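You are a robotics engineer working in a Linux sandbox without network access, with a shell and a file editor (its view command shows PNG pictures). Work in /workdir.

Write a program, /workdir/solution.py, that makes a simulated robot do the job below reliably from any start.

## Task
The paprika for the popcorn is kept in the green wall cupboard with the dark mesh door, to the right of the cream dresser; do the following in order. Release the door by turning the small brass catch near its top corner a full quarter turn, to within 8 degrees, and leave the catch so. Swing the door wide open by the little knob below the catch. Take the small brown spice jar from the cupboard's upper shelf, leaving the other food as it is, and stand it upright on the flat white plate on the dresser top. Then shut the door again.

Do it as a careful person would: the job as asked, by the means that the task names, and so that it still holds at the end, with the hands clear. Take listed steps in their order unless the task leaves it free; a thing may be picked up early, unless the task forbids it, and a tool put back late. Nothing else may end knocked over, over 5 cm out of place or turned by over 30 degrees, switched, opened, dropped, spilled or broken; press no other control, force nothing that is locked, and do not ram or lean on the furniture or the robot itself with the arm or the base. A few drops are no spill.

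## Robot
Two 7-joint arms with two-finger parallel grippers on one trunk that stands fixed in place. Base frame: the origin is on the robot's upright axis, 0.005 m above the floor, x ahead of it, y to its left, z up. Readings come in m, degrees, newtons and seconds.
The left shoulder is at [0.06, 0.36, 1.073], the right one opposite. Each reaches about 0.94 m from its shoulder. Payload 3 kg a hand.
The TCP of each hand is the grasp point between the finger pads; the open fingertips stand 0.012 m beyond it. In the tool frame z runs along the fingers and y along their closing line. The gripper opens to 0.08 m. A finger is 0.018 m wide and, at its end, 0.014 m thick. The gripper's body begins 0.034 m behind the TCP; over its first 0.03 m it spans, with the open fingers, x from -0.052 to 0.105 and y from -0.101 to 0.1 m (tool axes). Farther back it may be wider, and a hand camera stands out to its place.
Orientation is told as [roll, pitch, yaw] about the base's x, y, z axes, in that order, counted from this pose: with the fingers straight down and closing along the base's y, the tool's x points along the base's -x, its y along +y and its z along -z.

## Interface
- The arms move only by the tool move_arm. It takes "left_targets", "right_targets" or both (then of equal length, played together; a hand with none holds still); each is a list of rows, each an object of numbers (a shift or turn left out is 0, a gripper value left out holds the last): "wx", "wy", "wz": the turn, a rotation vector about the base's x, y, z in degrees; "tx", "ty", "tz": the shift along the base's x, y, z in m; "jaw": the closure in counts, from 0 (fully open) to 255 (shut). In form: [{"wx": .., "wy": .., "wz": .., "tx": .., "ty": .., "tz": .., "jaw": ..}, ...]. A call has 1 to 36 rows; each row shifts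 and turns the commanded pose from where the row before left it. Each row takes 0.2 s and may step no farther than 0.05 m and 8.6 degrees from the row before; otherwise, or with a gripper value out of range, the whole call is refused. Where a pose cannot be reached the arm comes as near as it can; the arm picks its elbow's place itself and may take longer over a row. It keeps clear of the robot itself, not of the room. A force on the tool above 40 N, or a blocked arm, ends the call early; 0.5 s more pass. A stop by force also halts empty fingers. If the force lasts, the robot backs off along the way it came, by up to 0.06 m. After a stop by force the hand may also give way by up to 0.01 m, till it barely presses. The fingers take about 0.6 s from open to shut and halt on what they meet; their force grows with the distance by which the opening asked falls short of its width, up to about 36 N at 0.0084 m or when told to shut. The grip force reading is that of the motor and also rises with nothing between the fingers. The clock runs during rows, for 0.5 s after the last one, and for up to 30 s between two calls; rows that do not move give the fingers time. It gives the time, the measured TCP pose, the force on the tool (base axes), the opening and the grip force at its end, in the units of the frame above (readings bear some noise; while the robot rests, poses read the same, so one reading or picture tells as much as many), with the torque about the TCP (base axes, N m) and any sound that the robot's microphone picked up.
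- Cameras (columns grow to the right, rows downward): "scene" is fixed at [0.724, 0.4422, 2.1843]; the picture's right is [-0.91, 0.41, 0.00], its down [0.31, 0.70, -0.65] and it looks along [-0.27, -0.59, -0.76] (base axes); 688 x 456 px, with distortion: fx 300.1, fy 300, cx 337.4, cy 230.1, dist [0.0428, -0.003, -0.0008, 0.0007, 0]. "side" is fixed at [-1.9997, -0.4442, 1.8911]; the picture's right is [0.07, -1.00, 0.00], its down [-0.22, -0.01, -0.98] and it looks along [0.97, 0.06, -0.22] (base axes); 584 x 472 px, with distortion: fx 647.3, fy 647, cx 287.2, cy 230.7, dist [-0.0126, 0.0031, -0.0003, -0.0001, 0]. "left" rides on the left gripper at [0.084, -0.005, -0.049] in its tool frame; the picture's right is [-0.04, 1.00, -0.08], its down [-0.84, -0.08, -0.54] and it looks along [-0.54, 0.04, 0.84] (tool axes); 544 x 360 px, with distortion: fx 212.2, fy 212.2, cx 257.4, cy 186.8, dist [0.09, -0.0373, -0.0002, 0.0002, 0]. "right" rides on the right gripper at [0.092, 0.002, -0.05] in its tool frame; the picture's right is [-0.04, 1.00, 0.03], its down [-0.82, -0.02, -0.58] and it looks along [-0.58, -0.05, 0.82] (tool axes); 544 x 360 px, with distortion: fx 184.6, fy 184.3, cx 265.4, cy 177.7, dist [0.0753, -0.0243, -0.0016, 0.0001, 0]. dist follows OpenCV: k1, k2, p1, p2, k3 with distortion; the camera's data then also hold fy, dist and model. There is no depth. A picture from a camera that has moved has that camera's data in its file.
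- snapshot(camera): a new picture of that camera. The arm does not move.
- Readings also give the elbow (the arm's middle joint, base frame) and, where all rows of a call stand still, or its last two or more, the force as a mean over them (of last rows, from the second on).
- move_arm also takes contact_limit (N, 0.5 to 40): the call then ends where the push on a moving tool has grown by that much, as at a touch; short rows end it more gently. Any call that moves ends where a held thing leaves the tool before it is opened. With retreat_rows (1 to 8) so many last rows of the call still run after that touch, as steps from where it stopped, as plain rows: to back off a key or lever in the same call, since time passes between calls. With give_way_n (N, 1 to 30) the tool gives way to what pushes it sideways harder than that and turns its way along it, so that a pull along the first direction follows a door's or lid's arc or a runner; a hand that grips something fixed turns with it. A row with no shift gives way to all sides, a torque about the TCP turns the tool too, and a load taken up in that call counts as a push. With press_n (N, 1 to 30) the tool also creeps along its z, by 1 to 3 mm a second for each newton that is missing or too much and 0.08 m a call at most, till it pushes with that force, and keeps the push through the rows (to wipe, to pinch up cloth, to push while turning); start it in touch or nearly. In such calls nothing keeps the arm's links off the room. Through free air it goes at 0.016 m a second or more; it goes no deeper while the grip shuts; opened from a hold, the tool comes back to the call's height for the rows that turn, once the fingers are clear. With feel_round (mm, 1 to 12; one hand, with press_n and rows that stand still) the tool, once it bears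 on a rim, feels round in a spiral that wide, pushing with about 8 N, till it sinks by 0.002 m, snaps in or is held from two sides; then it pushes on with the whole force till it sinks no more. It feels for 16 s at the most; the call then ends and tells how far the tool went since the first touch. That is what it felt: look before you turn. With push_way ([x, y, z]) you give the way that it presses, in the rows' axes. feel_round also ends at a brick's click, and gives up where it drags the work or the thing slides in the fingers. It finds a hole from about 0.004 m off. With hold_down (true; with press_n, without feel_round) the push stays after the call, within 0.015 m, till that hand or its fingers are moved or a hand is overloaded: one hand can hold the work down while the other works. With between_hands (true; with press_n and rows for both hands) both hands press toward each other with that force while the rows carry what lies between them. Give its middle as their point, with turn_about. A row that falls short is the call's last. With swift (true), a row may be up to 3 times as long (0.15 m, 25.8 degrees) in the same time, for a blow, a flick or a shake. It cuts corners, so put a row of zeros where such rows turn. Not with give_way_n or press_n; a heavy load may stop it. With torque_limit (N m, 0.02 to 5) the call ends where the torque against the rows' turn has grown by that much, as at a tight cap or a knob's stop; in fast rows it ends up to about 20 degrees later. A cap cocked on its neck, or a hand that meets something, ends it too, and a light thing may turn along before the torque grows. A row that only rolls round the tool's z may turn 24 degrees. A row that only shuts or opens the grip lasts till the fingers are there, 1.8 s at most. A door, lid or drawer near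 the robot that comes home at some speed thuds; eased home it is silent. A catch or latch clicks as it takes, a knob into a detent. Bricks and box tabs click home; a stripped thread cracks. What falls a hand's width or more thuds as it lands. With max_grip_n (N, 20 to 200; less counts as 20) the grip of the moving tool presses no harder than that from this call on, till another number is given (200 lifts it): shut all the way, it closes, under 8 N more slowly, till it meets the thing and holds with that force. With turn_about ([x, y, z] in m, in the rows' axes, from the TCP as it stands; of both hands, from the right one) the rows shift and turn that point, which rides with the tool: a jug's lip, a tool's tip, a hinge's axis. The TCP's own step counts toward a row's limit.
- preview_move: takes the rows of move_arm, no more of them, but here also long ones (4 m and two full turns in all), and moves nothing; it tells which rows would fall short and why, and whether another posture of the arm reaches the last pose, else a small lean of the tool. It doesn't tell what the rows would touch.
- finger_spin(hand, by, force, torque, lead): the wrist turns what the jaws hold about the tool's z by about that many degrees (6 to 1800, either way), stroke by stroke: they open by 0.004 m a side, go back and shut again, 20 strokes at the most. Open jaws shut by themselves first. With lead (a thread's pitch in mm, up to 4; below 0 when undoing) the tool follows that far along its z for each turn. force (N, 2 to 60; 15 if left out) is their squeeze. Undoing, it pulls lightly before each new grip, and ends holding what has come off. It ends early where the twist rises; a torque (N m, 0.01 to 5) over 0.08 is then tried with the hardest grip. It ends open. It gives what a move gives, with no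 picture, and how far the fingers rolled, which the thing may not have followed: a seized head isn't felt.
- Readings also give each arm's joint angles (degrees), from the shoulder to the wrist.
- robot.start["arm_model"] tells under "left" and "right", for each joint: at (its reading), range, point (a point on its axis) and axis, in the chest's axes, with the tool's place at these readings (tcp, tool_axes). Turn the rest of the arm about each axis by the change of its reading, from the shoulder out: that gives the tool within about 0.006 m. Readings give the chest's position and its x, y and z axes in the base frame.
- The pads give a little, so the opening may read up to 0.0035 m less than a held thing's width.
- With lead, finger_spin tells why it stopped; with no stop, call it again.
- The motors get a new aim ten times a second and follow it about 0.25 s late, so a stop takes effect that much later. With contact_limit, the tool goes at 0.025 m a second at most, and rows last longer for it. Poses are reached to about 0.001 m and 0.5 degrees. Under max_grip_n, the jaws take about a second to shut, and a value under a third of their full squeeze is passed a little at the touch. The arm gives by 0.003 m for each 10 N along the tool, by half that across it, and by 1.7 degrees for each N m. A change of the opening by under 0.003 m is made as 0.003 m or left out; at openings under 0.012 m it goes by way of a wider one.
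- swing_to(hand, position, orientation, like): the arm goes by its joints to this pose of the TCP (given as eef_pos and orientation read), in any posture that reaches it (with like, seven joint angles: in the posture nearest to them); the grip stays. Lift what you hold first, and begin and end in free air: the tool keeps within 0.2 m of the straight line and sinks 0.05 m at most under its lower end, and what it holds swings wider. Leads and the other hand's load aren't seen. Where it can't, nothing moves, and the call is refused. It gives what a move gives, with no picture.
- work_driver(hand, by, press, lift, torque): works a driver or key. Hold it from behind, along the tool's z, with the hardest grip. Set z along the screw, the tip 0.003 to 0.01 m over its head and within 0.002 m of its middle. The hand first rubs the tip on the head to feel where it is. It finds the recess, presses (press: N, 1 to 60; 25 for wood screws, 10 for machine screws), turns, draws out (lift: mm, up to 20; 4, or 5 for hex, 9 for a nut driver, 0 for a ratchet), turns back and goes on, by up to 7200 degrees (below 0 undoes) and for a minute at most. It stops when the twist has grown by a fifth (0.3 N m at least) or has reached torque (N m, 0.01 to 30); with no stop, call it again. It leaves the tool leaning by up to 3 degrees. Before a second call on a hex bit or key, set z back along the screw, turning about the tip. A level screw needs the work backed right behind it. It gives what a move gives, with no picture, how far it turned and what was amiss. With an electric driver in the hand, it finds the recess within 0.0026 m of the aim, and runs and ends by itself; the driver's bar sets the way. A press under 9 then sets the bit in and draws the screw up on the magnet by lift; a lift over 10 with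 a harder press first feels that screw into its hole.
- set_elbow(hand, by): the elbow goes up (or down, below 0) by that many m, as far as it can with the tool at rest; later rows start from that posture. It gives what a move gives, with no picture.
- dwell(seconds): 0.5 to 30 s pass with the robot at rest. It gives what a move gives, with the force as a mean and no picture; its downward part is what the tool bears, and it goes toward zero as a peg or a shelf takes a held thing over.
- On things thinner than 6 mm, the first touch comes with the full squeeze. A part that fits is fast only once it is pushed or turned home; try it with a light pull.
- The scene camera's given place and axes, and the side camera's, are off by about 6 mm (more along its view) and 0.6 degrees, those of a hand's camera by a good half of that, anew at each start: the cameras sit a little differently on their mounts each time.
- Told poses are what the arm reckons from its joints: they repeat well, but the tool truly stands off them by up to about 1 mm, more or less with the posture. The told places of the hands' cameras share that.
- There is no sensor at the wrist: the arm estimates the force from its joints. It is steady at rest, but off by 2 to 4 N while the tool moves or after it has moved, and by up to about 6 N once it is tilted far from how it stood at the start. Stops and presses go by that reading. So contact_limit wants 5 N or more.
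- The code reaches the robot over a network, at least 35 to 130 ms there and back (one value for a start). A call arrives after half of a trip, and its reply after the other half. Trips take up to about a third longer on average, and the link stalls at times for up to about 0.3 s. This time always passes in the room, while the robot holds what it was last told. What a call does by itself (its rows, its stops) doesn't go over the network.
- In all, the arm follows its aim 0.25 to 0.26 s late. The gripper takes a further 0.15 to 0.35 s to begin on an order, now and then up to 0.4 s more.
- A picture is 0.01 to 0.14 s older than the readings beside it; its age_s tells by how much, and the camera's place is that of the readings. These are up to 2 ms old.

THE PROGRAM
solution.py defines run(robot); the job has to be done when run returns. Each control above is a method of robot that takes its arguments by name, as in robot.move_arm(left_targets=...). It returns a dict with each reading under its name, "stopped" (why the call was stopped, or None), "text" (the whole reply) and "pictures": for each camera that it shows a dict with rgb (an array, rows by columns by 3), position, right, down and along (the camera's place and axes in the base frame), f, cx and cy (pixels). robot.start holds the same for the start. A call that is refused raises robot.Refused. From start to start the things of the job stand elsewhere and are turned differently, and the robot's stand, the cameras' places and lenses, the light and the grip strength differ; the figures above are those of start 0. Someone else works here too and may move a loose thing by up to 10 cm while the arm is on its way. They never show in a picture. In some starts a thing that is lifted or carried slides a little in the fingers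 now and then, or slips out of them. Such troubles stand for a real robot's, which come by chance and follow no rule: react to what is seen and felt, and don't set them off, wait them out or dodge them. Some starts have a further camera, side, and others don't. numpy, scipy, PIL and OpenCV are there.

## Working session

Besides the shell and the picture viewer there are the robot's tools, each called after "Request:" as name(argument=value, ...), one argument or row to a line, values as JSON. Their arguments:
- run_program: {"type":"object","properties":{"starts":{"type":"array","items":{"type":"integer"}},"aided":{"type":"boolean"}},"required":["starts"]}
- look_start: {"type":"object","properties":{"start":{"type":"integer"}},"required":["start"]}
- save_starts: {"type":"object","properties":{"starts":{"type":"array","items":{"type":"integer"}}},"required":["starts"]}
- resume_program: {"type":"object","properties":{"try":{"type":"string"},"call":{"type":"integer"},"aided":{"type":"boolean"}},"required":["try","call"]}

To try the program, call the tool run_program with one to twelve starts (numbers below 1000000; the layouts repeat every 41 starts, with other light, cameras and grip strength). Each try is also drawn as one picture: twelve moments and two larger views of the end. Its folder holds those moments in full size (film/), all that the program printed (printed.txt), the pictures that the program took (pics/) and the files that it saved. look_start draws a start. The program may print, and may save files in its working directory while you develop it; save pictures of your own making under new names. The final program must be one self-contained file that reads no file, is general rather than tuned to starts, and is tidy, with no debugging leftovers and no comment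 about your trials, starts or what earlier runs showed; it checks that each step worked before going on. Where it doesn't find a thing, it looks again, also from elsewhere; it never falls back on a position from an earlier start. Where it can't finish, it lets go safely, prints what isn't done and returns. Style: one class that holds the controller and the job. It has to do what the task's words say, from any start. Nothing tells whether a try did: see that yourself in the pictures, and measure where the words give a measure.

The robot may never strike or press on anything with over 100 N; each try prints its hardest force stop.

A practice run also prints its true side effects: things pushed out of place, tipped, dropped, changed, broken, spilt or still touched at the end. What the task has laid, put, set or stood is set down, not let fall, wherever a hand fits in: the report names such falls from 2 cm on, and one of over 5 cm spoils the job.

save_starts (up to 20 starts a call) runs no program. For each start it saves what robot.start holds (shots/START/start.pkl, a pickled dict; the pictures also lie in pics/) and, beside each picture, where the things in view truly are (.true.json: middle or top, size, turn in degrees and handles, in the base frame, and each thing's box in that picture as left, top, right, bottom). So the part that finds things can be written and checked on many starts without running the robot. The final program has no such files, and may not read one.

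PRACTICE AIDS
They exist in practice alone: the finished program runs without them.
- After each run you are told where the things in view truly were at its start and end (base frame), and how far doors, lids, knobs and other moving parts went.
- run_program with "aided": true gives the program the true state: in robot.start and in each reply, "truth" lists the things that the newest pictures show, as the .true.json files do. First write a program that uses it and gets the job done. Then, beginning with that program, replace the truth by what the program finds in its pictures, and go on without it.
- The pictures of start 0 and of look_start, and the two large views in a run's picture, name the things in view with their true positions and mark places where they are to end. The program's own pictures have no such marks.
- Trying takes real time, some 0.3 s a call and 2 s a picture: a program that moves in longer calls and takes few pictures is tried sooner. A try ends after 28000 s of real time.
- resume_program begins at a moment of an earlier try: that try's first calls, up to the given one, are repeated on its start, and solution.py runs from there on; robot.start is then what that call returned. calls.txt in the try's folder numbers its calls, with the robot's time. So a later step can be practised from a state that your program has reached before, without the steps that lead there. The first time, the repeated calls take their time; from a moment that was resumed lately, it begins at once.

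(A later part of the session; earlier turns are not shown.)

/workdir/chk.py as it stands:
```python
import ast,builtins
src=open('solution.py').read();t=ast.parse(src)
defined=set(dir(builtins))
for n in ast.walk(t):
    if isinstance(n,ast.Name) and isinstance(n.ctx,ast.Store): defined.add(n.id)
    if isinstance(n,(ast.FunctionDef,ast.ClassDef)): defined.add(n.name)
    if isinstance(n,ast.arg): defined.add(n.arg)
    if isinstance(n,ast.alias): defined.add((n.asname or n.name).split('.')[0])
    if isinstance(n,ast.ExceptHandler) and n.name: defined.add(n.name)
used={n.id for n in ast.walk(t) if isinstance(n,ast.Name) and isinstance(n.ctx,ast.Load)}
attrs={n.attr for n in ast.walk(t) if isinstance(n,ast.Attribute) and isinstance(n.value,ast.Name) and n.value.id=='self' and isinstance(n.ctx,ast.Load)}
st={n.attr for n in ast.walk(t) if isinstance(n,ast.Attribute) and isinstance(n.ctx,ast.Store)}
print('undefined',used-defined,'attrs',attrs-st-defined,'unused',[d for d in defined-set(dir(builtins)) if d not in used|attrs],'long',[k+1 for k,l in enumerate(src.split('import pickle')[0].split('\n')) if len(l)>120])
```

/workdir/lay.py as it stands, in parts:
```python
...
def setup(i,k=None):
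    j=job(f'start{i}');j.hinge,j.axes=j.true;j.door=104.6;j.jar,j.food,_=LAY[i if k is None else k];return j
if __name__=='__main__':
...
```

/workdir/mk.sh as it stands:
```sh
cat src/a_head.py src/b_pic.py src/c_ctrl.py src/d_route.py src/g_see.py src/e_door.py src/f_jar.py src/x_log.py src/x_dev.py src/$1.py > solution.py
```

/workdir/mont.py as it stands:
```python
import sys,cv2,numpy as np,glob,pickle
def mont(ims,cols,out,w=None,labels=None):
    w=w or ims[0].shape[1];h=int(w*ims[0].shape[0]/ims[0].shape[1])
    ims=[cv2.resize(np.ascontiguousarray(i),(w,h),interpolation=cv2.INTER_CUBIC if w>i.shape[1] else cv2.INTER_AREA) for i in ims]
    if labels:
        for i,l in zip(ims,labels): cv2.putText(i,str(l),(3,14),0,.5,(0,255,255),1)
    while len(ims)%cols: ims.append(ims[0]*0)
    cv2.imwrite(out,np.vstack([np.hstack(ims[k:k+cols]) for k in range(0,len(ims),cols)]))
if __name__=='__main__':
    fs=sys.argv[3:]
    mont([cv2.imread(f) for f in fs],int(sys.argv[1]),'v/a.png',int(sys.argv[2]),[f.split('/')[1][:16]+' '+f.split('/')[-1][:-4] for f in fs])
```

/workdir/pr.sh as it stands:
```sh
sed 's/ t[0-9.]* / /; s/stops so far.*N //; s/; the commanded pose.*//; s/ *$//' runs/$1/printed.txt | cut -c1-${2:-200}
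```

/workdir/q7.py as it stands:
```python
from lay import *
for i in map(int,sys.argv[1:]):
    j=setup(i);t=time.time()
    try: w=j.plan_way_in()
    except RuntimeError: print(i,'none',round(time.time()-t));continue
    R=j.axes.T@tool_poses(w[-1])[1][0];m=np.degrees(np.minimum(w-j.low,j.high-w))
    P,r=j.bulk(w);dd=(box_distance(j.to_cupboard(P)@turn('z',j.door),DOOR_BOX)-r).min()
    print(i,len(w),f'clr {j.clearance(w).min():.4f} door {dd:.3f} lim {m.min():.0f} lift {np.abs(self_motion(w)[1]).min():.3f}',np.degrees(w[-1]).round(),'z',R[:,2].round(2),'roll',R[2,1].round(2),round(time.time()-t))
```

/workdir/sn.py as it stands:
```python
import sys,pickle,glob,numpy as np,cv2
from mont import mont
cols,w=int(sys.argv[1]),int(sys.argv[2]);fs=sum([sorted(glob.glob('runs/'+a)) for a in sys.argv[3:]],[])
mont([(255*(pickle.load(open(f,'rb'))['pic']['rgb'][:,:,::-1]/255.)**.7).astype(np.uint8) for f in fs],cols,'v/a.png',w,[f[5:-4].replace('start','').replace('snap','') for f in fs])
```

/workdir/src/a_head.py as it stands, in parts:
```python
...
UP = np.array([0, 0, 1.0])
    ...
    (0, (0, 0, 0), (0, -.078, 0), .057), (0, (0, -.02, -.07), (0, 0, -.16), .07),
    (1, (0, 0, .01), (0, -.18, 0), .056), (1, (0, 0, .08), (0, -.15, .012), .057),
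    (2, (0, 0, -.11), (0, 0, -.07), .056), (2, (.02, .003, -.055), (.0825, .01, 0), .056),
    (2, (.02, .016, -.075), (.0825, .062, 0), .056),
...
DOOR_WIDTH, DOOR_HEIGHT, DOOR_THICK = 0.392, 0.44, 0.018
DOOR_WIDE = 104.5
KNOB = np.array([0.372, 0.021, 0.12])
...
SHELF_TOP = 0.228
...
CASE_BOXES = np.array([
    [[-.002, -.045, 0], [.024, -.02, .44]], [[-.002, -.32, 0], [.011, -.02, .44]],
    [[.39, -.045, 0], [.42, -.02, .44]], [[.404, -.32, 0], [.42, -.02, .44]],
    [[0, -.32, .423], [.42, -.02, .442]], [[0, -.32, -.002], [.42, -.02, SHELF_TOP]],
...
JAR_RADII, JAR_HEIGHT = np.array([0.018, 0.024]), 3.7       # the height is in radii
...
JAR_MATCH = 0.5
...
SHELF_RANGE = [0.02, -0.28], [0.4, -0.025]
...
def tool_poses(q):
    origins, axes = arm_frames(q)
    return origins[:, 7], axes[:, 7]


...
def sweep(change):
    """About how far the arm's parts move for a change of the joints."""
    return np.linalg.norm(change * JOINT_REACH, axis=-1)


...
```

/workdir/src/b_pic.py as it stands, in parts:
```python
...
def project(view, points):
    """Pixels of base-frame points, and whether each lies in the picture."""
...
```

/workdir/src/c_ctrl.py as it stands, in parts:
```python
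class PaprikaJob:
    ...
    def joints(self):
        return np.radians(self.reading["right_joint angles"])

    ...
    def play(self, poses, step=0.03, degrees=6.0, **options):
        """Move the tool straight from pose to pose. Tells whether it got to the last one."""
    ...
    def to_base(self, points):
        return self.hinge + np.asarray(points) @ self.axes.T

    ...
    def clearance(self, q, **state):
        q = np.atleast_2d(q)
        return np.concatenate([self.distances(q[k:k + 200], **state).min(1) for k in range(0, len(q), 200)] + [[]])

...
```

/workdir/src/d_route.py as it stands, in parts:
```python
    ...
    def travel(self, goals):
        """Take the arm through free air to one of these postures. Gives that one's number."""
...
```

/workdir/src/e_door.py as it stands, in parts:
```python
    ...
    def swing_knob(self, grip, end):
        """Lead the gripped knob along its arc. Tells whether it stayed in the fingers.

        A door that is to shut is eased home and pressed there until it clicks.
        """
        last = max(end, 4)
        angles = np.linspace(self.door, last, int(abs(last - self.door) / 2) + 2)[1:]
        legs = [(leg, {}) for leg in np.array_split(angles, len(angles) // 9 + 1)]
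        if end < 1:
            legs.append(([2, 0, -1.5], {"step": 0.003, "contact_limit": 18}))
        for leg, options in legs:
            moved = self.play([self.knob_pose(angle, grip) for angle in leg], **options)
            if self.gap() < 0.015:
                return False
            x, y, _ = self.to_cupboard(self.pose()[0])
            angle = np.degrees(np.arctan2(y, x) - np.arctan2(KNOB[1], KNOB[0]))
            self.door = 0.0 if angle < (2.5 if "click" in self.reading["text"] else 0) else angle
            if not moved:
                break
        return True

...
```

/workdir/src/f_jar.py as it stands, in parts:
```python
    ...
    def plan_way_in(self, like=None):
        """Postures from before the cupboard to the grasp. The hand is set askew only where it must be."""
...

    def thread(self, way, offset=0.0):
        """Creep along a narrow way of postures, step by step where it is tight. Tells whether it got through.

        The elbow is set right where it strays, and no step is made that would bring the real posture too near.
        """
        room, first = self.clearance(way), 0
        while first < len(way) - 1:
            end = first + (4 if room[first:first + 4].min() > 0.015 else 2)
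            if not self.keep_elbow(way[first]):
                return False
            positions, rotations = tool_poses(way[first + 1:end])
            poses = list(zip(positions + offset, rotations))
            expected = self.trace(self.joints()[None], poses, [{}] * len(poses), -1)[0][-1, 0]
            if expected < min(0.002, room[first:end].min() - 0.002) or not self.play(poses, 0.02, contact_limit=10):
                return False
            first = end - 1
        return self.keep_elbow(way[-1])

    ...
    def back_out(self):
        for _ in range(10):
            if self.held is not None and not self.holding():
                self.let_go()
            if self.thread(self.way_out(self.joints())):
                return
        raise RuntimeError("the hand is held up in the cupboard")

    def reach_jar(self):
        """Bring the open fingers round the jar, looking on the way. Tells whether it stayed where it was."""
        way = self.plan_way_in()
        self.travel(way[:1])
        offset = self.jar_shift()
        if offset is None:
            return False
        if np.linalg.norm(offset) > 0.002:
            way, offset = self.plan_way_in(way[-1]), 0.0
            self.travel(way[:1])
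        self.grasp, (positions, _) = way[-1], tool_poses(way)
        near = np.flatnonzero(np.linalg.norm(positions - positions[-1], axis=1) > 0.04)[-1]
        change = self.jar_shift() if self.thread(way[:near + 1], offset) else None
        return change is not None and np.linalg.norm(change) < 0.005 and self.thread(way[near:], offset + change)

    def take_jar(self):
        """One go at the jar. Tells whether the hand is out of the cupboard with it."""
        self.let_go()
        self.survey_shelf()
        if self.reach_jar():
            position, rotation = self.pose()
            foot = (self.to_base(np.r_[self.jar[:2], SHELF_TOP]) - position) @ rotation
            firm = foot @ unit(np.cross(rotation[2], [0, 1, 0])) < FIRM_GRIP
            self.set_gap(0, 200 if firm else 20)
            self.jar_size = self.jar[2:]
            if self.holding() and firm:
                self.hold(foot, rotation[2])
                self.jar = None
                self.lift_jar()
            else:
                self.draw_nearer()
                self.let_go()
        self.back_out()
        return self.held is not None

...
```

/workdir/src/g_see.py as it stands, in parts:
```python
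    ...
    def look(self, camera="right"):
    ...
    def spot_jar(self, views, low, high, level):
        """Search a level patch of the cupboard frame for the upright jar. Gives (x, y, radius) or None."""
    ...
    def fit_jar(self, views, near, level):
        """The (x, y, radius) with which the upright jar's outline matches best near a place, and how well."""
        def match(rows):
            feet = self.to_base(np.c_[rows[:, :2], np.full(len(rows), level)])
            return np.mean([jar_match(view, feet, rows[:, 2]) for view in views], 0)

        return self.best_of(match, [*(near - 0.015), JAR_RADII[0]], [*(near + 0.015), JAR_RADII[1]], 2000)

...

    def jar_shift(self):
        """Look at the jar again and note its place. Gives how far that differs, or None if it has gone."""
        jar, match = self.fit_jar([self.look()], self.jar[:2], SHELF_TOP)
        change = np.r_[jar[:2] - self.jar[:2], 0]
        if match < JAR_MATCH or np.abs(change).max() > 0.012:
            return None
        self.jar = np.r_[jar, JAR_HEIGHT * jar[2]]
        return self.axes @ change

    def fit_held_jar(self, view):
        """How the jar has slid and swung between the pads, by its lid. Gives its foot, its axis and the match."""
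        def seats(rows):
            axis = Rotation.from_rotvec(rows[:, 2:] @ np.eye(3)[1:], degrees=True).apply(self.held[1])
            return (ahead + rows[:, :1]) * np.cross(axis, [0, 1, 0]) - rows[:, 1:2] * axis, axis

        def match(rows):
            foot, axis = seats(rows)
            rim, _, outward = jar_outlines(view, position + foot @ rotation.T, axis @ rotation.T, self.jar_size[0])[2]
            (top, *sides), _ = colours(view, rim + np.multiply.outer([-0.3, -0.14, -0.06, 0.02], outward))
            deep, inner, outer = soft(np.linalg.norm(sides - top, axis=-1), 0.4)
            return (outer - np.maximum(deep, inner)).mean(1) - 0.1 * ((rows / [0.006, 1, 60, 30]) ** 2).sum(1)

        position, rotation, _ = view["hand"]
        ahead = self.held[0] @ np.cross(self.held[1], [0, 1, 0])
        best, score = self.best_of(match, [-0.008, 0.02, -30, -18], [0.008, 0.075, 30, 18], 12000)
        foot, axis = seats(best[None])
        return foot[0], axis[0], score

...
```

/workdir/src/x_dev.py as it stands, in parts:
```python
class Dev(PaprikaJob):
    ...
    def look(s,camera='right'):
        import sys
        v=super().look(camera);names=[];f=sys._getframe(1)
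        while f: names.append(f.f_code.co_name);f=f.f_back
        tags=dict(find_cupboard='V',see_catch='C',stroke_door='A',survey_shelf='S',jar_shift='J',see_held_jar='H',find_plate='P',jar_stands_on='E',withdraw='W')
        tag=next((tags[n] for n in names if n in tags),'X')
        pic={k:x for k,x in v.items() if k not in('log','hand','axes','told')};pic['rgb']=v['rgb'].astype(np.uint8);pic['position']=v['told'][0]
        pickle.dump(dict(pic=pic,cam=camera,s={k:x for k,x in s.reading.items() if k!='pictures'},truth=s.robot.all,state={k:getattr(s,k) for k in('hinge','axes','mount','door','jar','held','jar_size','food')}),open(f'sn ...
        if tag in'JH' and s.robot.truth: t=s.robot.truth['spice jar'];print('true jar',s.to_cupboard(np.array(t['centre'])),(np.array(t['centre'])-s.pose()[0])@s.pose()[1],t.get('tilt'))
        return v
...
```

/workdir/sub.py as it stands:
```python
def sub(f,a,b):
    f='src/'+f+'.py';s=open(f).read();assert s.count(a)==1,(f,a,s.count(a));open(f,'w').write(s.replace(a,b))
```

```bash
cd /workdir && cat > p6.py <<'E'
from sub import sub
import re
sub('a_head','[[-.002, -.045, 0], [.024, -.02, .44]]','[[-.002, -.052, 0], [.025, -.02, .44]]')
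sub('a_head','[[.39, -.045, 0], [.42, -.02, .44]]','[[.39, -.052, 0], [.42, -.02, .44]]')
sub('a_head','(1, (0, 0, .01), (0, -.18, 0), .056)','(1, (0, 0, .01), (0, -.18, 0), .059)')
sub('a_head','(2, (0, 0, -.11), (0, 0, -.07), .056)','(2, (0, 0, -.11), (0, 0, -.07), .058)')
sub('a_head','DOOR_WIDE = 104.5','DOOR_WIDE = 105')
sub('e_door','''        A door that is to shut is eased home and pressed there until it clicks.
        """
        last = max(end, 4)
''','''        The door is eased up to its stop at either end.
        """
        last = np.clip(end, 4, DOOR_WIDE - 2)
''')
sub('e_door','''"contact_limit": 18}))
''','''"contact_limit": 18}))
        elif end > DOOR_WIDE - 1:
            legs.append(([DOOR_WIDE + 1.2], {"step": 0.002, "contact_limit": 10}))
''')
sub('e_door','''else 0) else angle
''','''else 0) else min(angle, DOOR_WIDE)
''')
s=open('src/g_see.py').read();a=s.index('    def jar_shift');b=s.index('    def fit_held_jar')
open('src/g_see.py','w').write(s[:a]+'''    def see_jar(self):
        """Look at the jar again, and note its place if all of it shows. Tells whether it is still about there."""
        view = self.look()
        shown = project(view, self.jar_foot() + np.outer(np.linspace(0, 1.1, 8), self.jar[3] * UP))[1].mean()
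        jar, match = self.fit_jar([view], self.jar[:2], SHELF_TOP)
        there = match >= shown * JAR_MATCH and (shown < 1 or np.abs(jar[:2] - self.jar[:2]).max() < 0.013)
        if not there:
            jar = self.spot_jar([view], *SHELF_RANGE, SHELF_TOP)
        if jar is not None and (shown == 1 or not there):
            self.jar = np.r_[jar, JAR_HEIGHT * jar[2]]
        return there

    def jar_foot(self):
        return self.to_base(np.r_[self.jar[:2], SHELF_TOP])

'''+s[b:])
s=open('src/f_jar.py').read();a=s.index('    def reach_jar');b=s.index('    def take_jar')
open('src/f_jar.py','w').write(s[:a]+'''    def join(self, way):
        """Get onto a way: straight across where there is room, else at its outer end. Gives the rest of it."""
        ahead = min(sweep(way - self.joints()).argmin() + 1, len(way) - 1)
        link = np.linspace(self.joints(), way[ahead], int(sweep(way[ahead] - self.joints()) / 0.04) + 2)
        if len(link) < 6 and self.clearance(link[1:]).min() > 0.8 * self.clearance(way).min():
            return np.vstack([link[:-1], way[ahead:]])
        self.back_out()
        self.travel(way[:1])
        return way

    def reach_jar(self):
        """Bring the open fingers round the jar, looking three times on the way. Tells whether they got there."""
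        self.grasp = None
        for distance in (1.0, 0.08, 0.04, 0.0):
            way = self.join(self.plan_way_in(self.grasp))
            self.grasp, (positions, _) = way[-1], tool_poses(way)
            count = np.sum(np.linalg.norm(positions - positions[-1], axis=1) >= distance)
            if not self.thread(way[:max(count, 1)]) or distance and not self.see_jar():
                return False
        return True

'''+s[b:])
sub('f_jar','(self.to_base(np.r_[self.jar[:2], SHELF_TOP]) - position)','(self.jar_foot() - position)')
sub('f_jar','def thread(self, way, offset=0.0):','def thread(self, way):')
sub('f_jar','''            positions, rotations = tool_poses(way[first + 1:end])
            poses = list(zip(positions + offset, rotations))
''','''            poses = list(zip(*tool_poses(way[first + 1:end])))
''')
sub('f_jar','self.play(poses, 0.02, contact_limit=10)','self.play(poses, 0.02, contact_limit=12)')
sub('x_dev','jar_shift=','see_jar=')
E
python p6.py && sh mk.sh x_t6 && python chk.py; export OMP_NUM_THREADS=1 OPENBLAS_NUM_THREADS=1; sed -i 's/j.door=104.6/j.door=105/' lay.py;  (python q7.py 2 6 7 9 13 > /tmp/a & python q7.py 10 15 17 18 19 > /tmp/b; wait; cat /tmp/a /tmp/b)
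```

```text
undefined set() attrs set() unused ['run', '__getattr__', '_', '__init__'] long [110, 517, 906]
2 7 clr 0.0112 door 0.014 lim 23 lift 0.076 [   5.   64. -122.   64.   13.   98. -123.] z [-0.82 -0.38 -0.44] roll -0.1 2
6 10 clr 0.0090 door 0.010 lim 38 lift 0.086 [   6.   49. -107.   79.  -16.   72.  -99.] z [-0.79 -0.55 -0.26] roll -0.3 4
7 23 clr 0.0110 door 0.023 lim 18 lift 0.065 [  -6.   74. -133.   68.   81.   71. -155.] z [-0.08 -0.9  -0.43] roll -0.3 5
9 none 5
13 none 7
10 22 clr 0.0100 door 0.013 lim 22 lift 0.084 [  -4.   63. -120.   78.   61.   57. -187.] z [-0.11 -0.9  -0.42] roll 0.17 5
15 7 clr 0.0126 door 0.015 lim 44 lift 0.041 [  -8.   45.  -90.   50.  -21.  103. -113.] z [-0.9  -0.28 -0.34] roll -0.02 2
17 13 clr 0.0160 door 0.019 lim 21 lift 0.036 [  31.   22.  -97.   89.   31.   23. -188.] z [ 0.48 -0.81 -0.33] roll -0.02 1
18 26 clr 0.0130 door 0.039 lim 18 lift 0.062 [ -27.   73. -130.   65.   88.   67. -178.] z [-0.08 -0.91 -0.4 ] roll -0.02 2
19 13 clr 0.0098 door 0.010 lim 40 lift 0.057 [  -9.   55. -106.   55.    1.   82. -117.] z [-0.78 -0.56 -0.27] roll -0.15 6
```

Request:
run_program(
  starts=[7,51,60,1,54],
  aided=true,
)

```text
start 7: the program ran to its end; ended at 427 s after 185 calls; force stops 0; side effects: spice tipped; spice was dropped, not set down; picture: runs/025_start7/film.png
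truly, at the start (base frame, m): meat safe catch middle [0.728, -0.688, 1.506], turned to -0.0 degrees (shut 0.0, open 90.0); meat safe door middle [0.536, -0.728, 1.425], turned to 0.0 degrees (shut 0.0, open 105.0); spice jar middle [0.466, -0.933, 1.471], turned 157.0 degrees; enamel plate middle [0.663, 0.188, 0.876], turned 6.0 degrees; sandwich press lid middle [0.011, -0.765, 0.949], turned to -0.0 degrees (shut 0.0, open 100.0); grater crank middle [0.645, 0.568, 0.953], turned to 0.0 degrees (shut 0.0, open 360.0); mould drawer middle [0.942, 0.165, 1.322], slid to 0.0 (shut 0.0, open 0.122); enamel mug middle [0.913, 0.133, 1.446], turned -134.0 degrees; left shutter middle [0.047, -0.887, 1.656], turned to 154.4 degrees (shut 0.0, open 170.0); lard pot middle [0.893, 0.639, 1.443], turned -84.0 degrees
truly, at the end (base frame, m): meat safe catch middle [0.743, -0.686, 1.521], turned to 90.0 degrees (shut 0.0, open 90.0); meat safe door middle [0.536, -0.728, 1.425], turned to -0.0 degrees (shut 0.0, open 105.0); spice jar middle [0.694, 0.152, 0.89], turned -49.0 degrees; enamel plate middle [0.663, 0.189, 0.876], turned 7.0 degrees; dry salami middle [0.631, -0.78, 1.455], turned -170.0 degrees; dry salami middle [0.615, -0.881, 1.455], turned -160.0 degrees; ham sandwich middle [0.661, -0.832, 1.239]; grater crank middle [0.645, 0.568, 0.953], turned to 0.0 degrees (shut 0.0, open 360.0); mould drawer middle [0.942, 0.165, 1.322], slid to 0.0 (shut 0.0, open 0.122); napkin ring drawer middle [0.998, -0.397, 1.322], slid to 0.0 (shut 0.0, open 0.122); tea ball drawer middle [1.01, -0.509, 1.322], slid to 0.0 (shut 0.0, open 0.122); enamel mug middle [0.913, 0.133, 1.446], turned -134.0 degrees; lard pot middle [0.893, 0.639, 1.443], turned -84.0 degrees
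truly, parts that move: meat safe catch turns from 0 (shut) to 90 (open) degrees: -0 at the start, -0 to 90 on the way, 90 at the end; meat safe door turns from 0 (shut) to 105 (open) degrees: 0 at the start, 0 to 105 on the way, -0 at the end; sandwich press lid turns from 0 (shut) to 100 (open) degrees: -0 at the start, -0 to -0 on the way, -0 at the end; grater crank turns from 0 (shut) to 360 (open) degrees: 0 at the start, 0 to 0 on the way, 0 at the end; mould drawer slides from 0 (shut) to 122 (open) mm: 0 at the start, 0 to 0 on the way, 0 at the end; left shutter turns from 0 (shut) to 170 (open) degrees: 154.4 at the start, 154.4 to 154.4 on the way, 154.4 at the end; napkin ring drawer slides from 0 (shut) to 122 (open) mm: 0 at the start, 0 to 0 on the way, 0 at the end; egg cup drawer slides from 0 (shut) to 122 (open) mm: 0 at the start, 0 to 0 on the way, 0 at the end

start 51: the program ran to its end; ended at 424 s after 188 calls; force stops 0; side effects: none; picture: runs/025_start51/film.png
truly, at the start (base frame, m): meat safe catch middle [0.608, -0.809, 1.495], turned to -0.0 degrees (shut 0.0, open 90.0); meat safe door middle [0.411, -0.815, 1.415], turned to 0.0 degrees (shut 0.0, open 105.0); spice jar middle [0.317, -0.988, 1.464], turned 125.0 degrees; enamel plate middle [0.663, 0.107, 0.865], turned -4.0 degrees; cheese wheel middle [0.308, -0.917, 1.249], turned 156.0 degrees; grater crank middle [0.746, 0.442, 0.943], turned to 0.0 degrees (shut 0.0, open 360.0); dry salami middle [0.443, -0.918, 1.445], turned 176.0 degrees
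truly, at the end (base frame, m): meat safe catch middle [0.623, -0.811, 1.51], turned to 90.0 degrees (shut 0.0, open 90.0); meat safe door middle [0.411, -0.815, 1.415], turned to 0.0 degrees (shut 0.0, open 105.0); spice jar middle [0.651, 0.111, 0.9], turned -113.0 degrees; enamel plate middle [0.663, 0.107, 0.865], turned -4.0 degrees; dry salami middle [0.443, -0.918, 1.445], turned 176.0 degrees; dry salami middle [0.489, -0.993, 1.445], turned 176.0 degrees; ham sandwich middle [0.516, -0.94, 1.228]; grater crank middle [0.746, 0.442, 0.943], turned to 0.0 degrees (shut 0.0, open 360.0); napkin ring drawer middle [0.925, -0.57, 1.311], slid to 0.0 (shut 0.0, open 0.122); tea ball drawer middle [0.917, -0.683, 1.311], slid to 0.0 (shut 0.0, open 0.122); cheese wheel middle [0.308, -0.917, 1.249], turned 156.0 degrees
truly, parts that move: meat safe catch turns from 0 (shut) to 90 (open) degrees: -0 at the start, -0 to 90 on the way, 90 at the end; meat safe door turns from 0 (shut) to 105 (open) degrees: 0 at the start, 0 to 105 on the way, 0 at the end; grater crank turns from 0 (shut) to 360 (open) degrees: 0 at the start, 0 to 0 on the way, 0 at the end; dial scale pan slides from 0 (shut) to 30 (open) mm: 0 at the start, 0 to 0 on the way, 0 at the end; tea ball drawer slides from 0 (shut) to 122 (open) mm: 0 at the start, 0 to 0 on the way, 0 at the end; napkin ring drawer slides from 0 (shut) to 122 (open) mm: 0 at the start, 0 to 0 on the way, 0 at the end; calendar weekday dial turns from 0 (shut) to 270 (open) degrees: 177.4 at the start, 177.4 to 177.4 on the way, 177.4 at the end; calendar month dial turns from 0 (shut) to 308 (open) degrees: 150.8 at the start, 150.8 to 150.8 on the way, 150.8 at the end

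start 60: the program ran to its end; ended at 469 s after 195 calls; force stops 0; side effects: none; picture: runs/025_start60/film.png
truly, at the start (base frame, m): meat safe catch middle [0.648, -0.818, 1.506], turned to -0.0 degrees (shut 0.0, open 90.0); meat safe door middle [0.452, -0.835, 1.426], turned to 0.0 degrees (shut 0.0, open 105.0); spice jar middle [0.295, -0.941, 1.471], turned -180.0 degrees; enamel plate middle [0.651, -0.033, 0.876], turned -4.0 degrees; cheese wheel middle [0.42, -1.011, 1.256], turned -158.0 degrees; dry salami middle [0.505, -0.897, 1.455], turned 168.0 degrees; grater crank middle [0.716, 0.439, 0.954], turned to 0.0 degrees (shut 0.0, open 360.0); ham sandwich middle [0.564, -0.954, 1.239]; lard pot middle [0.971, 0.479, 1.444], turned -91.0 degrees; lard pot lid middle [0.971, 0.479, 1.459], turned -91.0 degrees; sandwich press lid middle [-0.074, -0.809, 0.949], turned to -0.0 degrees (shut 0.0, open 100.0)
truly, at the end (base frame, m): meat safe catch middle [0.663, -0.819, 1.522], turned to 90.0 degrees (shut 0.0, open 90.0); meat safe door middle [0.452, -0.835, 1.426], turned to -0.0 degrees (shut 0.0, open 105.0); spice jar middle [0.318, -1.038, 1.471], turned -160.0 degrees; enamel plate middle [0.651, -0.033, 0.876], turned -4.0 degrees; dry salami middle [0.505, -0.897, 1.455], turned 168.0 degrees; grater crank middle [0.716, 0.439, 0.954], turned to 0.0 degrees (shut 0.0, open 360.0); dry salami middle [0.539, -1.009, 1.455], turned 179.0 degrees; ham sandwich middle [0.564, -0.954, 1.239]; napkin ring drawer middle [0.951, -0.562, 1.322], slid to 0.0 (shut 0.0, open 0.122); tea ball drawer middle [0.949, -0.674, 1.322], slid to 0.0 (shut 0.0, open 0.122); lard pot middle [0.971, 0.479, 1.444], turned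 -91.0 degrees; lard pot lid middle [0.971, 0.479, 1.459], turned -91.0 degrees
truly, parts that move: meat safe catch turns from 0 (shut) to 90 (open) degrees: -0 at the start, -0 to 90 on the way, 90 at the end; meat safe door turns from 0 (shut) to 105 (open) degrees: 0 at the start, 0 to 105 on the way, -0 at the end; grater crank turns from 0 (shut) to 360 (open) degrees: 0 at the start, 0 to 0 on the way, 0 at the end; sandwich press lid turns from 0 (shut) to 100 (open) degrees: -0 at the start, -0 to -0 on the way, -0 at the end; tea ball drawer slides from 0 (shut) to 122 (open) mm: 0 at the start, 0 to 0 on the way, 0 at the end; napkin ring drawer slides from 0 (shut) to 122 (open) mm: 0 at the start, 0 to 0 on the way, 0 at the end; egg cup drawer slides from 0 (shut) to 122 (open) mm: 0 at the start, 0 to 0 on the way, 0 at the end; calendar weekday dial turns from 0 (shut) to 270 (open) degrees: 97.7 at the start, 97.7 to 97.7 on the way, 97.7 at the end

start 1: the program ran to its end; ended at 431 s after 152 calls; force stops 0; side effects: none; picture: runs/025_start1/film.png
truly, at the start (base frame, m): meat safe catch middle [0.75, -0.761, 1.508], turned to -0.0 degrees (shut 0.0, open 90.0); meat safe door middle [0.557, -0.798, 1.428], turned to 0.0 degrees (shut 0.0, open 105.0); spice jar middle [0.446, -0.844, 1.477], turned -140.0 degrees; enamel plate middle [0.698, 0.116, 0.878], turned 5.0 degrees; cheese wheel middle [0.498, -0.979, 1.261], turned 171.0 degrees; grater crank middle [0.685, 0.497, 0.956], turned to 0.0 degrees (shut 0.0, open 360.0); sandwich press lid middle [0.032, -0.828, 0.951], turned to -0.0 degrees (shut 0.0, open 100.0); left shutter middle [0.089, -0.99, 1.658], turned to 166.0 degrees (shut 0.0,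 open 170.0); lard pot middle [0.935, 0.564, 1.446], turned -85.0 degrees; lard pot lid middle [0.935, 0.564, 1.461], turned -85.0 degrees
truly, at the end (base frame, m): meat safe catch middle [0.766, -0.759, 1.523], turned to 90.0 degrees (shut 0.0, open 90.0); meat safe door middle [0.557, -0.798, 1.428], turned to -0.0 degrees (shut 0.0, open 105.0); spice jar middle [0.659, 0.11, 0.913], turned 4.0 degrees; enamel plate middle [0.698, 0.116, 0.878], turned 5.0 degrees; dry salami middle [0.661, -0.859, 1.456], turned 158.0 degrees; grater crank middle [0.685, 0.497, 0.956], turned to 0.0 degrees (shut 0.0, open 360.0); dry salami middle [0.642, -0.954, 1.456], turned -177.0 degrees; ham sandwich middle [0.681, -0.904, 1.241]; napkin ring drawer middle [1.025, -0.473, 1.324], slid to 0.0 (shut 0.0, open 0.122); tea ball drawer middle [1.035, -0.586, 1.324], slid to 0.0 (shut 0.0, open 0.122); lard pot middle [0.935, 0.564, 1.446], turned -85.0 degrees; lard pot lid middle [0.935, 0.564, 1.461], turned -85.0 degrees; enamel mug middle [0.977, -0.278, 1.448], turned -91.0 degrees
truly, parts that move: meat safe catch turns from 0 (shut) to 90 (open) degrees: -0 at the start, -0 to 90 on the way, 90 at the end; meat safe door turns from 0 (shut) to 105 (open) degrees: 0 at the start, 0 to 105 on the way, -0 at the end; grater crank turns from 0 (shut) to 360 (open) degrees: 0 at the start, 0 to 0 on the way, 0 at the end; sandwich press lid turns from 0 (shut) to 100 (open) degrees: -0 at the start, -0 to -0 on the way, -0 at the end; left shutter turns from 0 (shut) to 170 (open) degrees: 166 at the start, 166 to 166 on the way, 166 at the end; tea ball drawer slides from 0 (shut) to 122 (open) mm: 0 at the start, 0 to 0 on the way, 0 at the end; napkin ring drawer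 slides from 0 (shut) to 122 (open) mm: 0 at the start, 0 to 0 on the way, 0 at the end; egg cup drawer slides from 0 (shut) to 122 (open) mm: 0 at the start, 0 to 0 on the way, 0 at the end

start 54: the program ran to its end; ended at 240 s after 79 calls; force stops 0; side effects: none; picture: runs/025_start54/film.png
truly, at the start (base frame, m): meat safe catch middle [0.765, -0.735, 1.507], turned to -0.0 degrees (shut 0.0, open 90.0); meat safe door middle [0.573, -0.777, 1.426], turned to 0.0 degrees (shut 0.0, open 105.0); spice jar middle [0.451, -0.957, 1.476], turned -19.0 degrees; enamel plate middle [0.693, 0.14, 0.877], turned 6.0 degrees; grater crank middle [0.672, 0.52, 0.954], turned to 0.0 degrees (shut 0.0, open 360.0); sandwich press lid middle [0.049, -0.819, 0.95], turned to -0.0 degrees (shut 0.0, open 100.0); lard pot lid middle [0.92, 0.593, 1.46], turned -84.0 degrees; left shutter middle [0.066, -0.917, 1.657], turned to 146.9 degrees (shut 0.0, open 170.0)
truly, at the end (base frame, m): meat safe catch middle [0.781, -0.734, 1.522], turned to 90.0 degrees (shut 0.0, open 90.0); meat safe door middle [0.573, -0.777, 1.426], turned to -0.0 degrees (shut 0.0, open 105.0); spice jar middle [0.451, -0.957, 1.476], turned -19.0 degrees; enamel plate middle [0.693, 0.14, 0.877], turned 6.0 degrees; dry salami middle [0.705, -0.848, 1.456], turned 166.0 degrees; grater crank middle [0.672, 0.52, 0.954], turned to 0.0 degrees (shut 0.0, open 360.0); dry salami middle [0.682, -0.938, 1.456], turned -174.0 degrees; ham sandwich middle [0.7, -0.88, 1.24]; napkin ring drawer middle [1.033, -0.442, 1.323], slid to 0.0 (shut 0.0, open 0.122); tea ball drawer middle [1.046, -0.554, 1.323], slid to 0.0 (shut 0.0, open 0.122); lard pot lid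 middle [0.92, 0.593, 1.46], turned -84.0 degrees
truly, parts that move: meat safe catch turns from 0 (shut) to 90 (open) degrees: -0 at the start, -0 to 90 on the way, 90 at the end; meat safe door turns from 0 (shut) to 105 (open) degrees: 0 at the start, 0 to 105 on the way, -0 at the end; grater crank turns from 0 (shut) to 360 (open) degrees: 0 at the start, 0 to 0 on the way, 0 at the end; sandwich press lid turns from 0 (shut) to 100 (open) degrees: -0 at the start, -0 to -0 on the way, -0 at the end; left shutter turns from 0 (shut) to 170 (open) degrees: 146.9 at the start, 146.9 to 146.9 on the way, 146.9 at the end; egg cup drawer slides from 0 (shut) to 122 (open) mm: 0 at the start, 0 to 0 on the way, 0 at the end; mould drawer slides from 0 (shut) to 122 (open) mm: 0 at the start, 0 to 0 on the way, 0 at the end; napkin ring drawer slides from 0 (shut) to 122 (open) mm: 0 at the start, 0 to 0 on the way, 0 at the end
```

```bash
cd /workdir && cat > sm.sh <<'E'
for r in runs/$1; do echo "== $r"; sh pr.sh ${r#runs/} 300 | grep -E 'Not done|leant|Error|REFUSED|stopped|heard|catch_angle|plan_way|fit_held|cpu|None' | grep -vE 'move_ \[[0-9]+,(18|10)\].*force on the tool ch' | sed 's/ p\[.*\] F/ F/; s/ T\[[^]]*\]//; s/  */ /g; s/(right hand): //; s/the force on the tool changed.*/force/; s/catch_angle/ca/; s/plan_way_in/pw/' | cut -c1-130 | tr '\n' ';'; echo; done
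E
sh sm.sh '025*'; sh pr.sh 025_start7 260 | sed 's/ T\[[^]]*\]//; s/ q\[[^]]*\]//; s/ \[90.0, 10[45].[0-9]\]//' | awk '/plan_way_in/{c++} c==4' | cut -c1-150 | head -60; grep -E 'fit_jar|true jar|spot_jar' runs/025_start60/printed.txt
```

```text
== runs/025_start1
ca [-3. 0.97];ca [90. 0.95];pw 0.0226 [ 0.9632 -0.02 -0.2679];pw 0.0234 [ 0.9649 -0.02 -0.2618];pw 0.0234 [ 0.9635 -0.02 -0.267 ];pw 0.0240 [ 0.9629 -0.02 -0.2692];fit_held_jar 0.60 foot [-0.0102 -0.0047 0.0341] swing 25; 115 move_ [36,5] F[2.7,0.1,3.4] g0.0392 [90.0, 105.0] stopped in row 35 force;ca [90. 0.94];cpu 36.134142413;
== runs/025_start51
ca [-2. 0.93];ca [88. 0.92];pw 0.0081 [ 0.9106 0.1007 -0.4009];pw 0.0082 [ 0.9109 0.1019 -0.3999];pw 0.0082 [ 0.9108 0.1019 -0.4 ];pw 0.0082 [ 0.9108 0.1019 -0.4 ];spot_plate 0.41 None;spot_plate 0.31 None;spot_plate 0.39 None;spot_plate 0.34 None;fit_held_jar 0.66 foot [-0.0014 -0.0063 -0.006 ] swing 8;spot_plate 0.34 None; 149 move_ [36,5] F[-6.4,3.1,2.6] g0.0432 [90.0, 105.0] stopped in row 33 force;spot_plate 0.34 None;ca [85. 0.83];cpu 56.701073743;
== runs/025_start54
ca [-4. 0.95];ca [89. 0.87];Not done: stand the jar on the plate (the arm can't reach the jar without touching the cupboard).;ca [85. 0.88];cpu 28.930745944;
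== runs/025_start60
ca [-2. 0.94];ca [88. 0.89];pw 0.0085 [ 0.9537 -0.15 -0.2608];pw 0.0092 [ 0.9503 -0.15 -0.2726];pw 0.0098 [ 0.9494 -0.15 -0.276 ];pw 0.0104 [ 0.9474 -0.15 -0.2826]; 81 move_ [3,20] F[-2,-0.1,-1.2] g0.0181 [90.0, 105.0] stopped in row 1 the held thing left the tool;pw 0.0046 [ 0.8149 -0.5 -0.2932];pw 0.0052 [ 0.9598 -0.15 -0.2371];pw 0.0052 [ 0.9603 -0.15 -0.2354];pw 0.0012 [ 0.8154 -0.35 -0.461 ];pw 0.0030 [ 0.8156 -0.35 -0.4608];pw 0.0023 [ 0.8177 -0.35 -0.457 ];pw 0.0015 [ 0.8152 -0.35 -0.4616]; 143 set_e [-0.00840850243188562] F[-1,-2,-0.1] g0.08 [90.0, 105.0] the right forearm leant on something, up to 4 N; 144 move_ [3,20] F[-0.7,-1.5,-0.5] g0.0 [90.0, 105.0] the right forearm leant on something, up to 5 N;Not done: stand the jar on the plate (the arm can't reach the jar without touching the cupboard).;ca [85. 0.84];cpu 62.551430459;
== runs/025_start7
ca [-1. 0.95];ca [92. 0.88];pw 0.0112 [ 0.9042 -0.1 -0.4151];pw 0.0111 [ 0.9041 -0.1 -0.4153];pw 0.0067 [ 0.7612 -0.4905 -0.4242];pw 0.0061 [ 0.7608 -0.4921 -0.4231];pw 0.0057 [ 0.7603 -0.4927 -0.4233];pw 0.0063 [ 0.7591 -0.4933 -0.4248]; 131 move_ [23] F[-4.2,0.7,1.7] g0.0 [90.0, 105.0] heard: thud stopped in row 20 the held thing left the tool;Not done: stand the jar on the plate (no jar stands on the upper shelf).;ca [87. 0.86];cpu 50.979248257;
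plan_way_in 0.0061 [ 0.7608 -0.4921 -0.4231]
  99 move_ [3,12] p[0.4706,-0.696,1.4979] F[1.1,1.3,0.0] g0.0799
  100 set_e [-0.009930267975706949] p[0.4708,-0.6961,1.4975] F[0.6,0.5,0.3] g0.0799
  101 move_ [3,12] p[0.4636,-0.7306,1.4958] F[1,1,0.5] g0.0799
  102 set_e [-0.006624972857280472] p[0.4635,-0.7307,1.4957] F[0.9,-0.2,-0.1] g0.0799
  103 move_ [3,12] p[0.4581,-0.7705,1.4989] F[1.1,1.3,0.8] g0.0799
  104 set_e [-0.010497132205429024] p[0.4581,-0.7707,1.4987] F[1.5,1.3,0.2] g0.0799
  105 move_ [3,12] p[0.451,-0.8147,1.4919] F[1.6,2.2,0.8] g0.0799
  106 set_e [-0.006345392997969098] p[0.4515,-0.814,1.4916] F[0.9,2.3,0.3] g0.0799
true jar [ 0.0584 -0.1693  0.2649] [ 0.0079 -0.0138  0.0947] 0
fit_jar [ 0.0584 -0.1684  0.0203  0.7545]
fit_jar [ 0.0415 -0.1202  0.0191  0.7174]
spot_jar [0.59 0.72]
true jar [ 0.0402 -0.1188  0.2643] [-0.0074 -0.102   0.1739] 0
fit_jar [ 0.0419 -0.1193  0.0193  0.7388]
true jar [ 0.0402 -0.1188  0.2643] [ 0.0138 -0.0427  0.1174] 0
fit_jar [ 0.0424 -0.1189  0.0198  0.7711]
true jar [ 0.0402 -0.1188  0.2643] [ 0.001  -0.0082  0.0594] 0
fit_jar [ 0.0426 -0.1179  0.0199  0.6918]
fit_jar [ 0.0388 -0.1262  0.0192  0.7129]
spot_jar [0.61 0.71]
true jar [ 0.0373 -0.1249  0.2643] [-0.0577 -0.0743  0.1836] 0
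fit_jar [ 0.0405 -0.1242  0.0196  0.7245]
true jar [ 0.0373 -0.1249  0.2643] [ 0.0052 -0.0416  0.124 ] 0
fit_jar [ 0.0401 -0.1237  0.0197  0.7567]
true jar [ 0.0637 -0.1933  0.2643] [-0.0125 -0.0853  0.092 ] 0
fit_jar [ 0.0534 -0.1377  0.0209  0.238 ]
fit_jar [ 0.0657 -0.1906  0.0201  0.8092]
spot_jar [0.9  0.81]
fit_jar [ 0.0649 -0.1927  0.0198  0.7882]
spot_jar [0.68 0.79]
true jar [ 0.0637 -0.1933  0.2643] [ 0.0434 -0.0861  0.2488] 0
fit_jar [ 0.0658 -0.1906  0.0199  0.8276]
true jar [ 0.0637 -0.1933  0.2643] [ 0.0082 -0.0154  0.0989] 0
fit_jar [ 0.0662 -0.1921  0.02    0.8044]
true jar [ 0.0637 -0.1933  0.2643] [0.0054 0.0165 0.0592] 0
fit_jar [ 0.0655 -0.1925  0.0206  0.741 ]
fit_jar [ 0.0673 -0.2146  0.0201  0.7669]
spot_jar [0.7  0.77]
```

```bash
cd /workdir && cat > hl.sh <<'E'
sed 's/ T\[[^]]*\]//; s/ q\[[^]]*\]//; s/ \[90.0, 10[45].[0-9]\]//; s/; the commanded.*//' runs/$1/printed.txt | grep -E ' g0.0(3[3-9]|4)|left the tool|fit_held' | grep -v set_e| sed 's/ move_//; s/ F\[[^]]*\]//' | cut -c1-110
E
sh hl.sh 025_start7; sh hl.sh 025_start1; grep 'true jar' runs/025_start7/printed.txt | tail -1; grep 'fit_jar' runs/025_start7/printed.txt | sed -n 8p;  grep 'true jar' runs/025_start1/printed.txt | tail -1; python sn.py 3 544 '025_start1/snap*H.pkl' '025_start51/snap*H.pkl' '025_start51/snap1[1-4]P.pkl'
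```

```text
  114 [3,200] t271.4 p[0.4215,-0.8956,1.4979] g0.0449
  115 [1,12] t272.2 p[0.4222,-0.8958,1.4988] g0.0439
  116 [2,12] t274.7 p[0.4429,-0.8717,1.5021] g0.0347
  117 [3,12] t276.6 p[0.4551,-0.8393,1.5067] g0.0343
  118 [5,12] t280.0 p[0.4754,-0.7752,1.5172] g0.0343
  120 [3,12] t283.2 p[0.4841,-0.7358,1.5194] g0.0343
  122 [3,12] t286.4 p[0.4916,-0.6991,1.5145] g0.0343
  124 [3,12] t289.2 p[0.4986,-0.6664,1.5108] g0.0343
  128 [4] t293.7 p[0.516,-0.6433,1.5204] g0.0343
  130 [8] t297.3 p[0.7133,-0.401,1.4773] g0.034
  131 [23] t301.9 p[0.7167,0.1077,1.0958] g0.0 heard: thud stopped in row 20 (right hand): the held thing left
  84 [3,200] t249.0 p[0.4476,-0.8429,1.4852] g0.0436
  85 [1,12] t250.2 p[0.4476,-0.8427,1.4996] g0.0436
  86 [2,12] t252.2 p[0.4588,-0.8139,1.5035] g0.0436
  87 [4,12] t255.4 p[0.4707,-0.7502,1.5015] g0.0436
  88 [1,12] t256.6 p[0.4703,-0.7378,1.5036] g0.0436
  91 [24] t267.8 p[0.5124,-0.2741,1.5744] g0.0434
  92 [3] t269.0 p[0.4915,-0.2399,1.5657] g0.0434
  94 [2] t271.3 p[0.5131,-0.1852,1.5467] g0.0434
  97 [21] t278.4 p[0.689,-0.4401,1.634] g0.0434
  98 [24] t283.9 p[0.7409,-0.0701,1.4635] g0.0432
  99 [35] t291.5 p[-0.0208,-0.0532,1.7951] g0.0432
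  100 [28] t297.9 p[0.121,0.0292,1.7811] g0.0432
  101 [26] t303.7 p[0.078,0.2101,1.7331] g0.0432
  102 [24] t309.1 p[0.6563,-0.0095,1.3977] g0.0432
  103 [24] t315.6 p[0.6281,-0.2945,1.5287] g0.0394
  104 [16] t319.5 p[0.6656,-0.4804,1.4146] g0.0394
  107 [36] t329.8 p[0.6911,0.1171,1.0115] g0.0394
fit_held_jar 0.60 foot [-0.0102 -0.0047  0.0341] swing 25
  111 [5] t332.2 p[0.6928,0.1164,0.998] g0.0394
  112 [3,8] t333.6 p[0.6925,0.1169,0.9775] g0.0394
  115 [36,5] t341.6 p[0.6927,0.1163,0.9462] g0.0392 stopped in row 35 (right hand): the force on the tool chan
true jar [ 0.0584 -0.1693  0.2649] [0.0015 0.0123 0.0524] 0
fit_jar [ 0.0593 -0.1682  0.0205  0.7601]
true jar [ 0.4043  0.8931 -0.2283] [-0.0311 -0.0007  0.0058] 1
```

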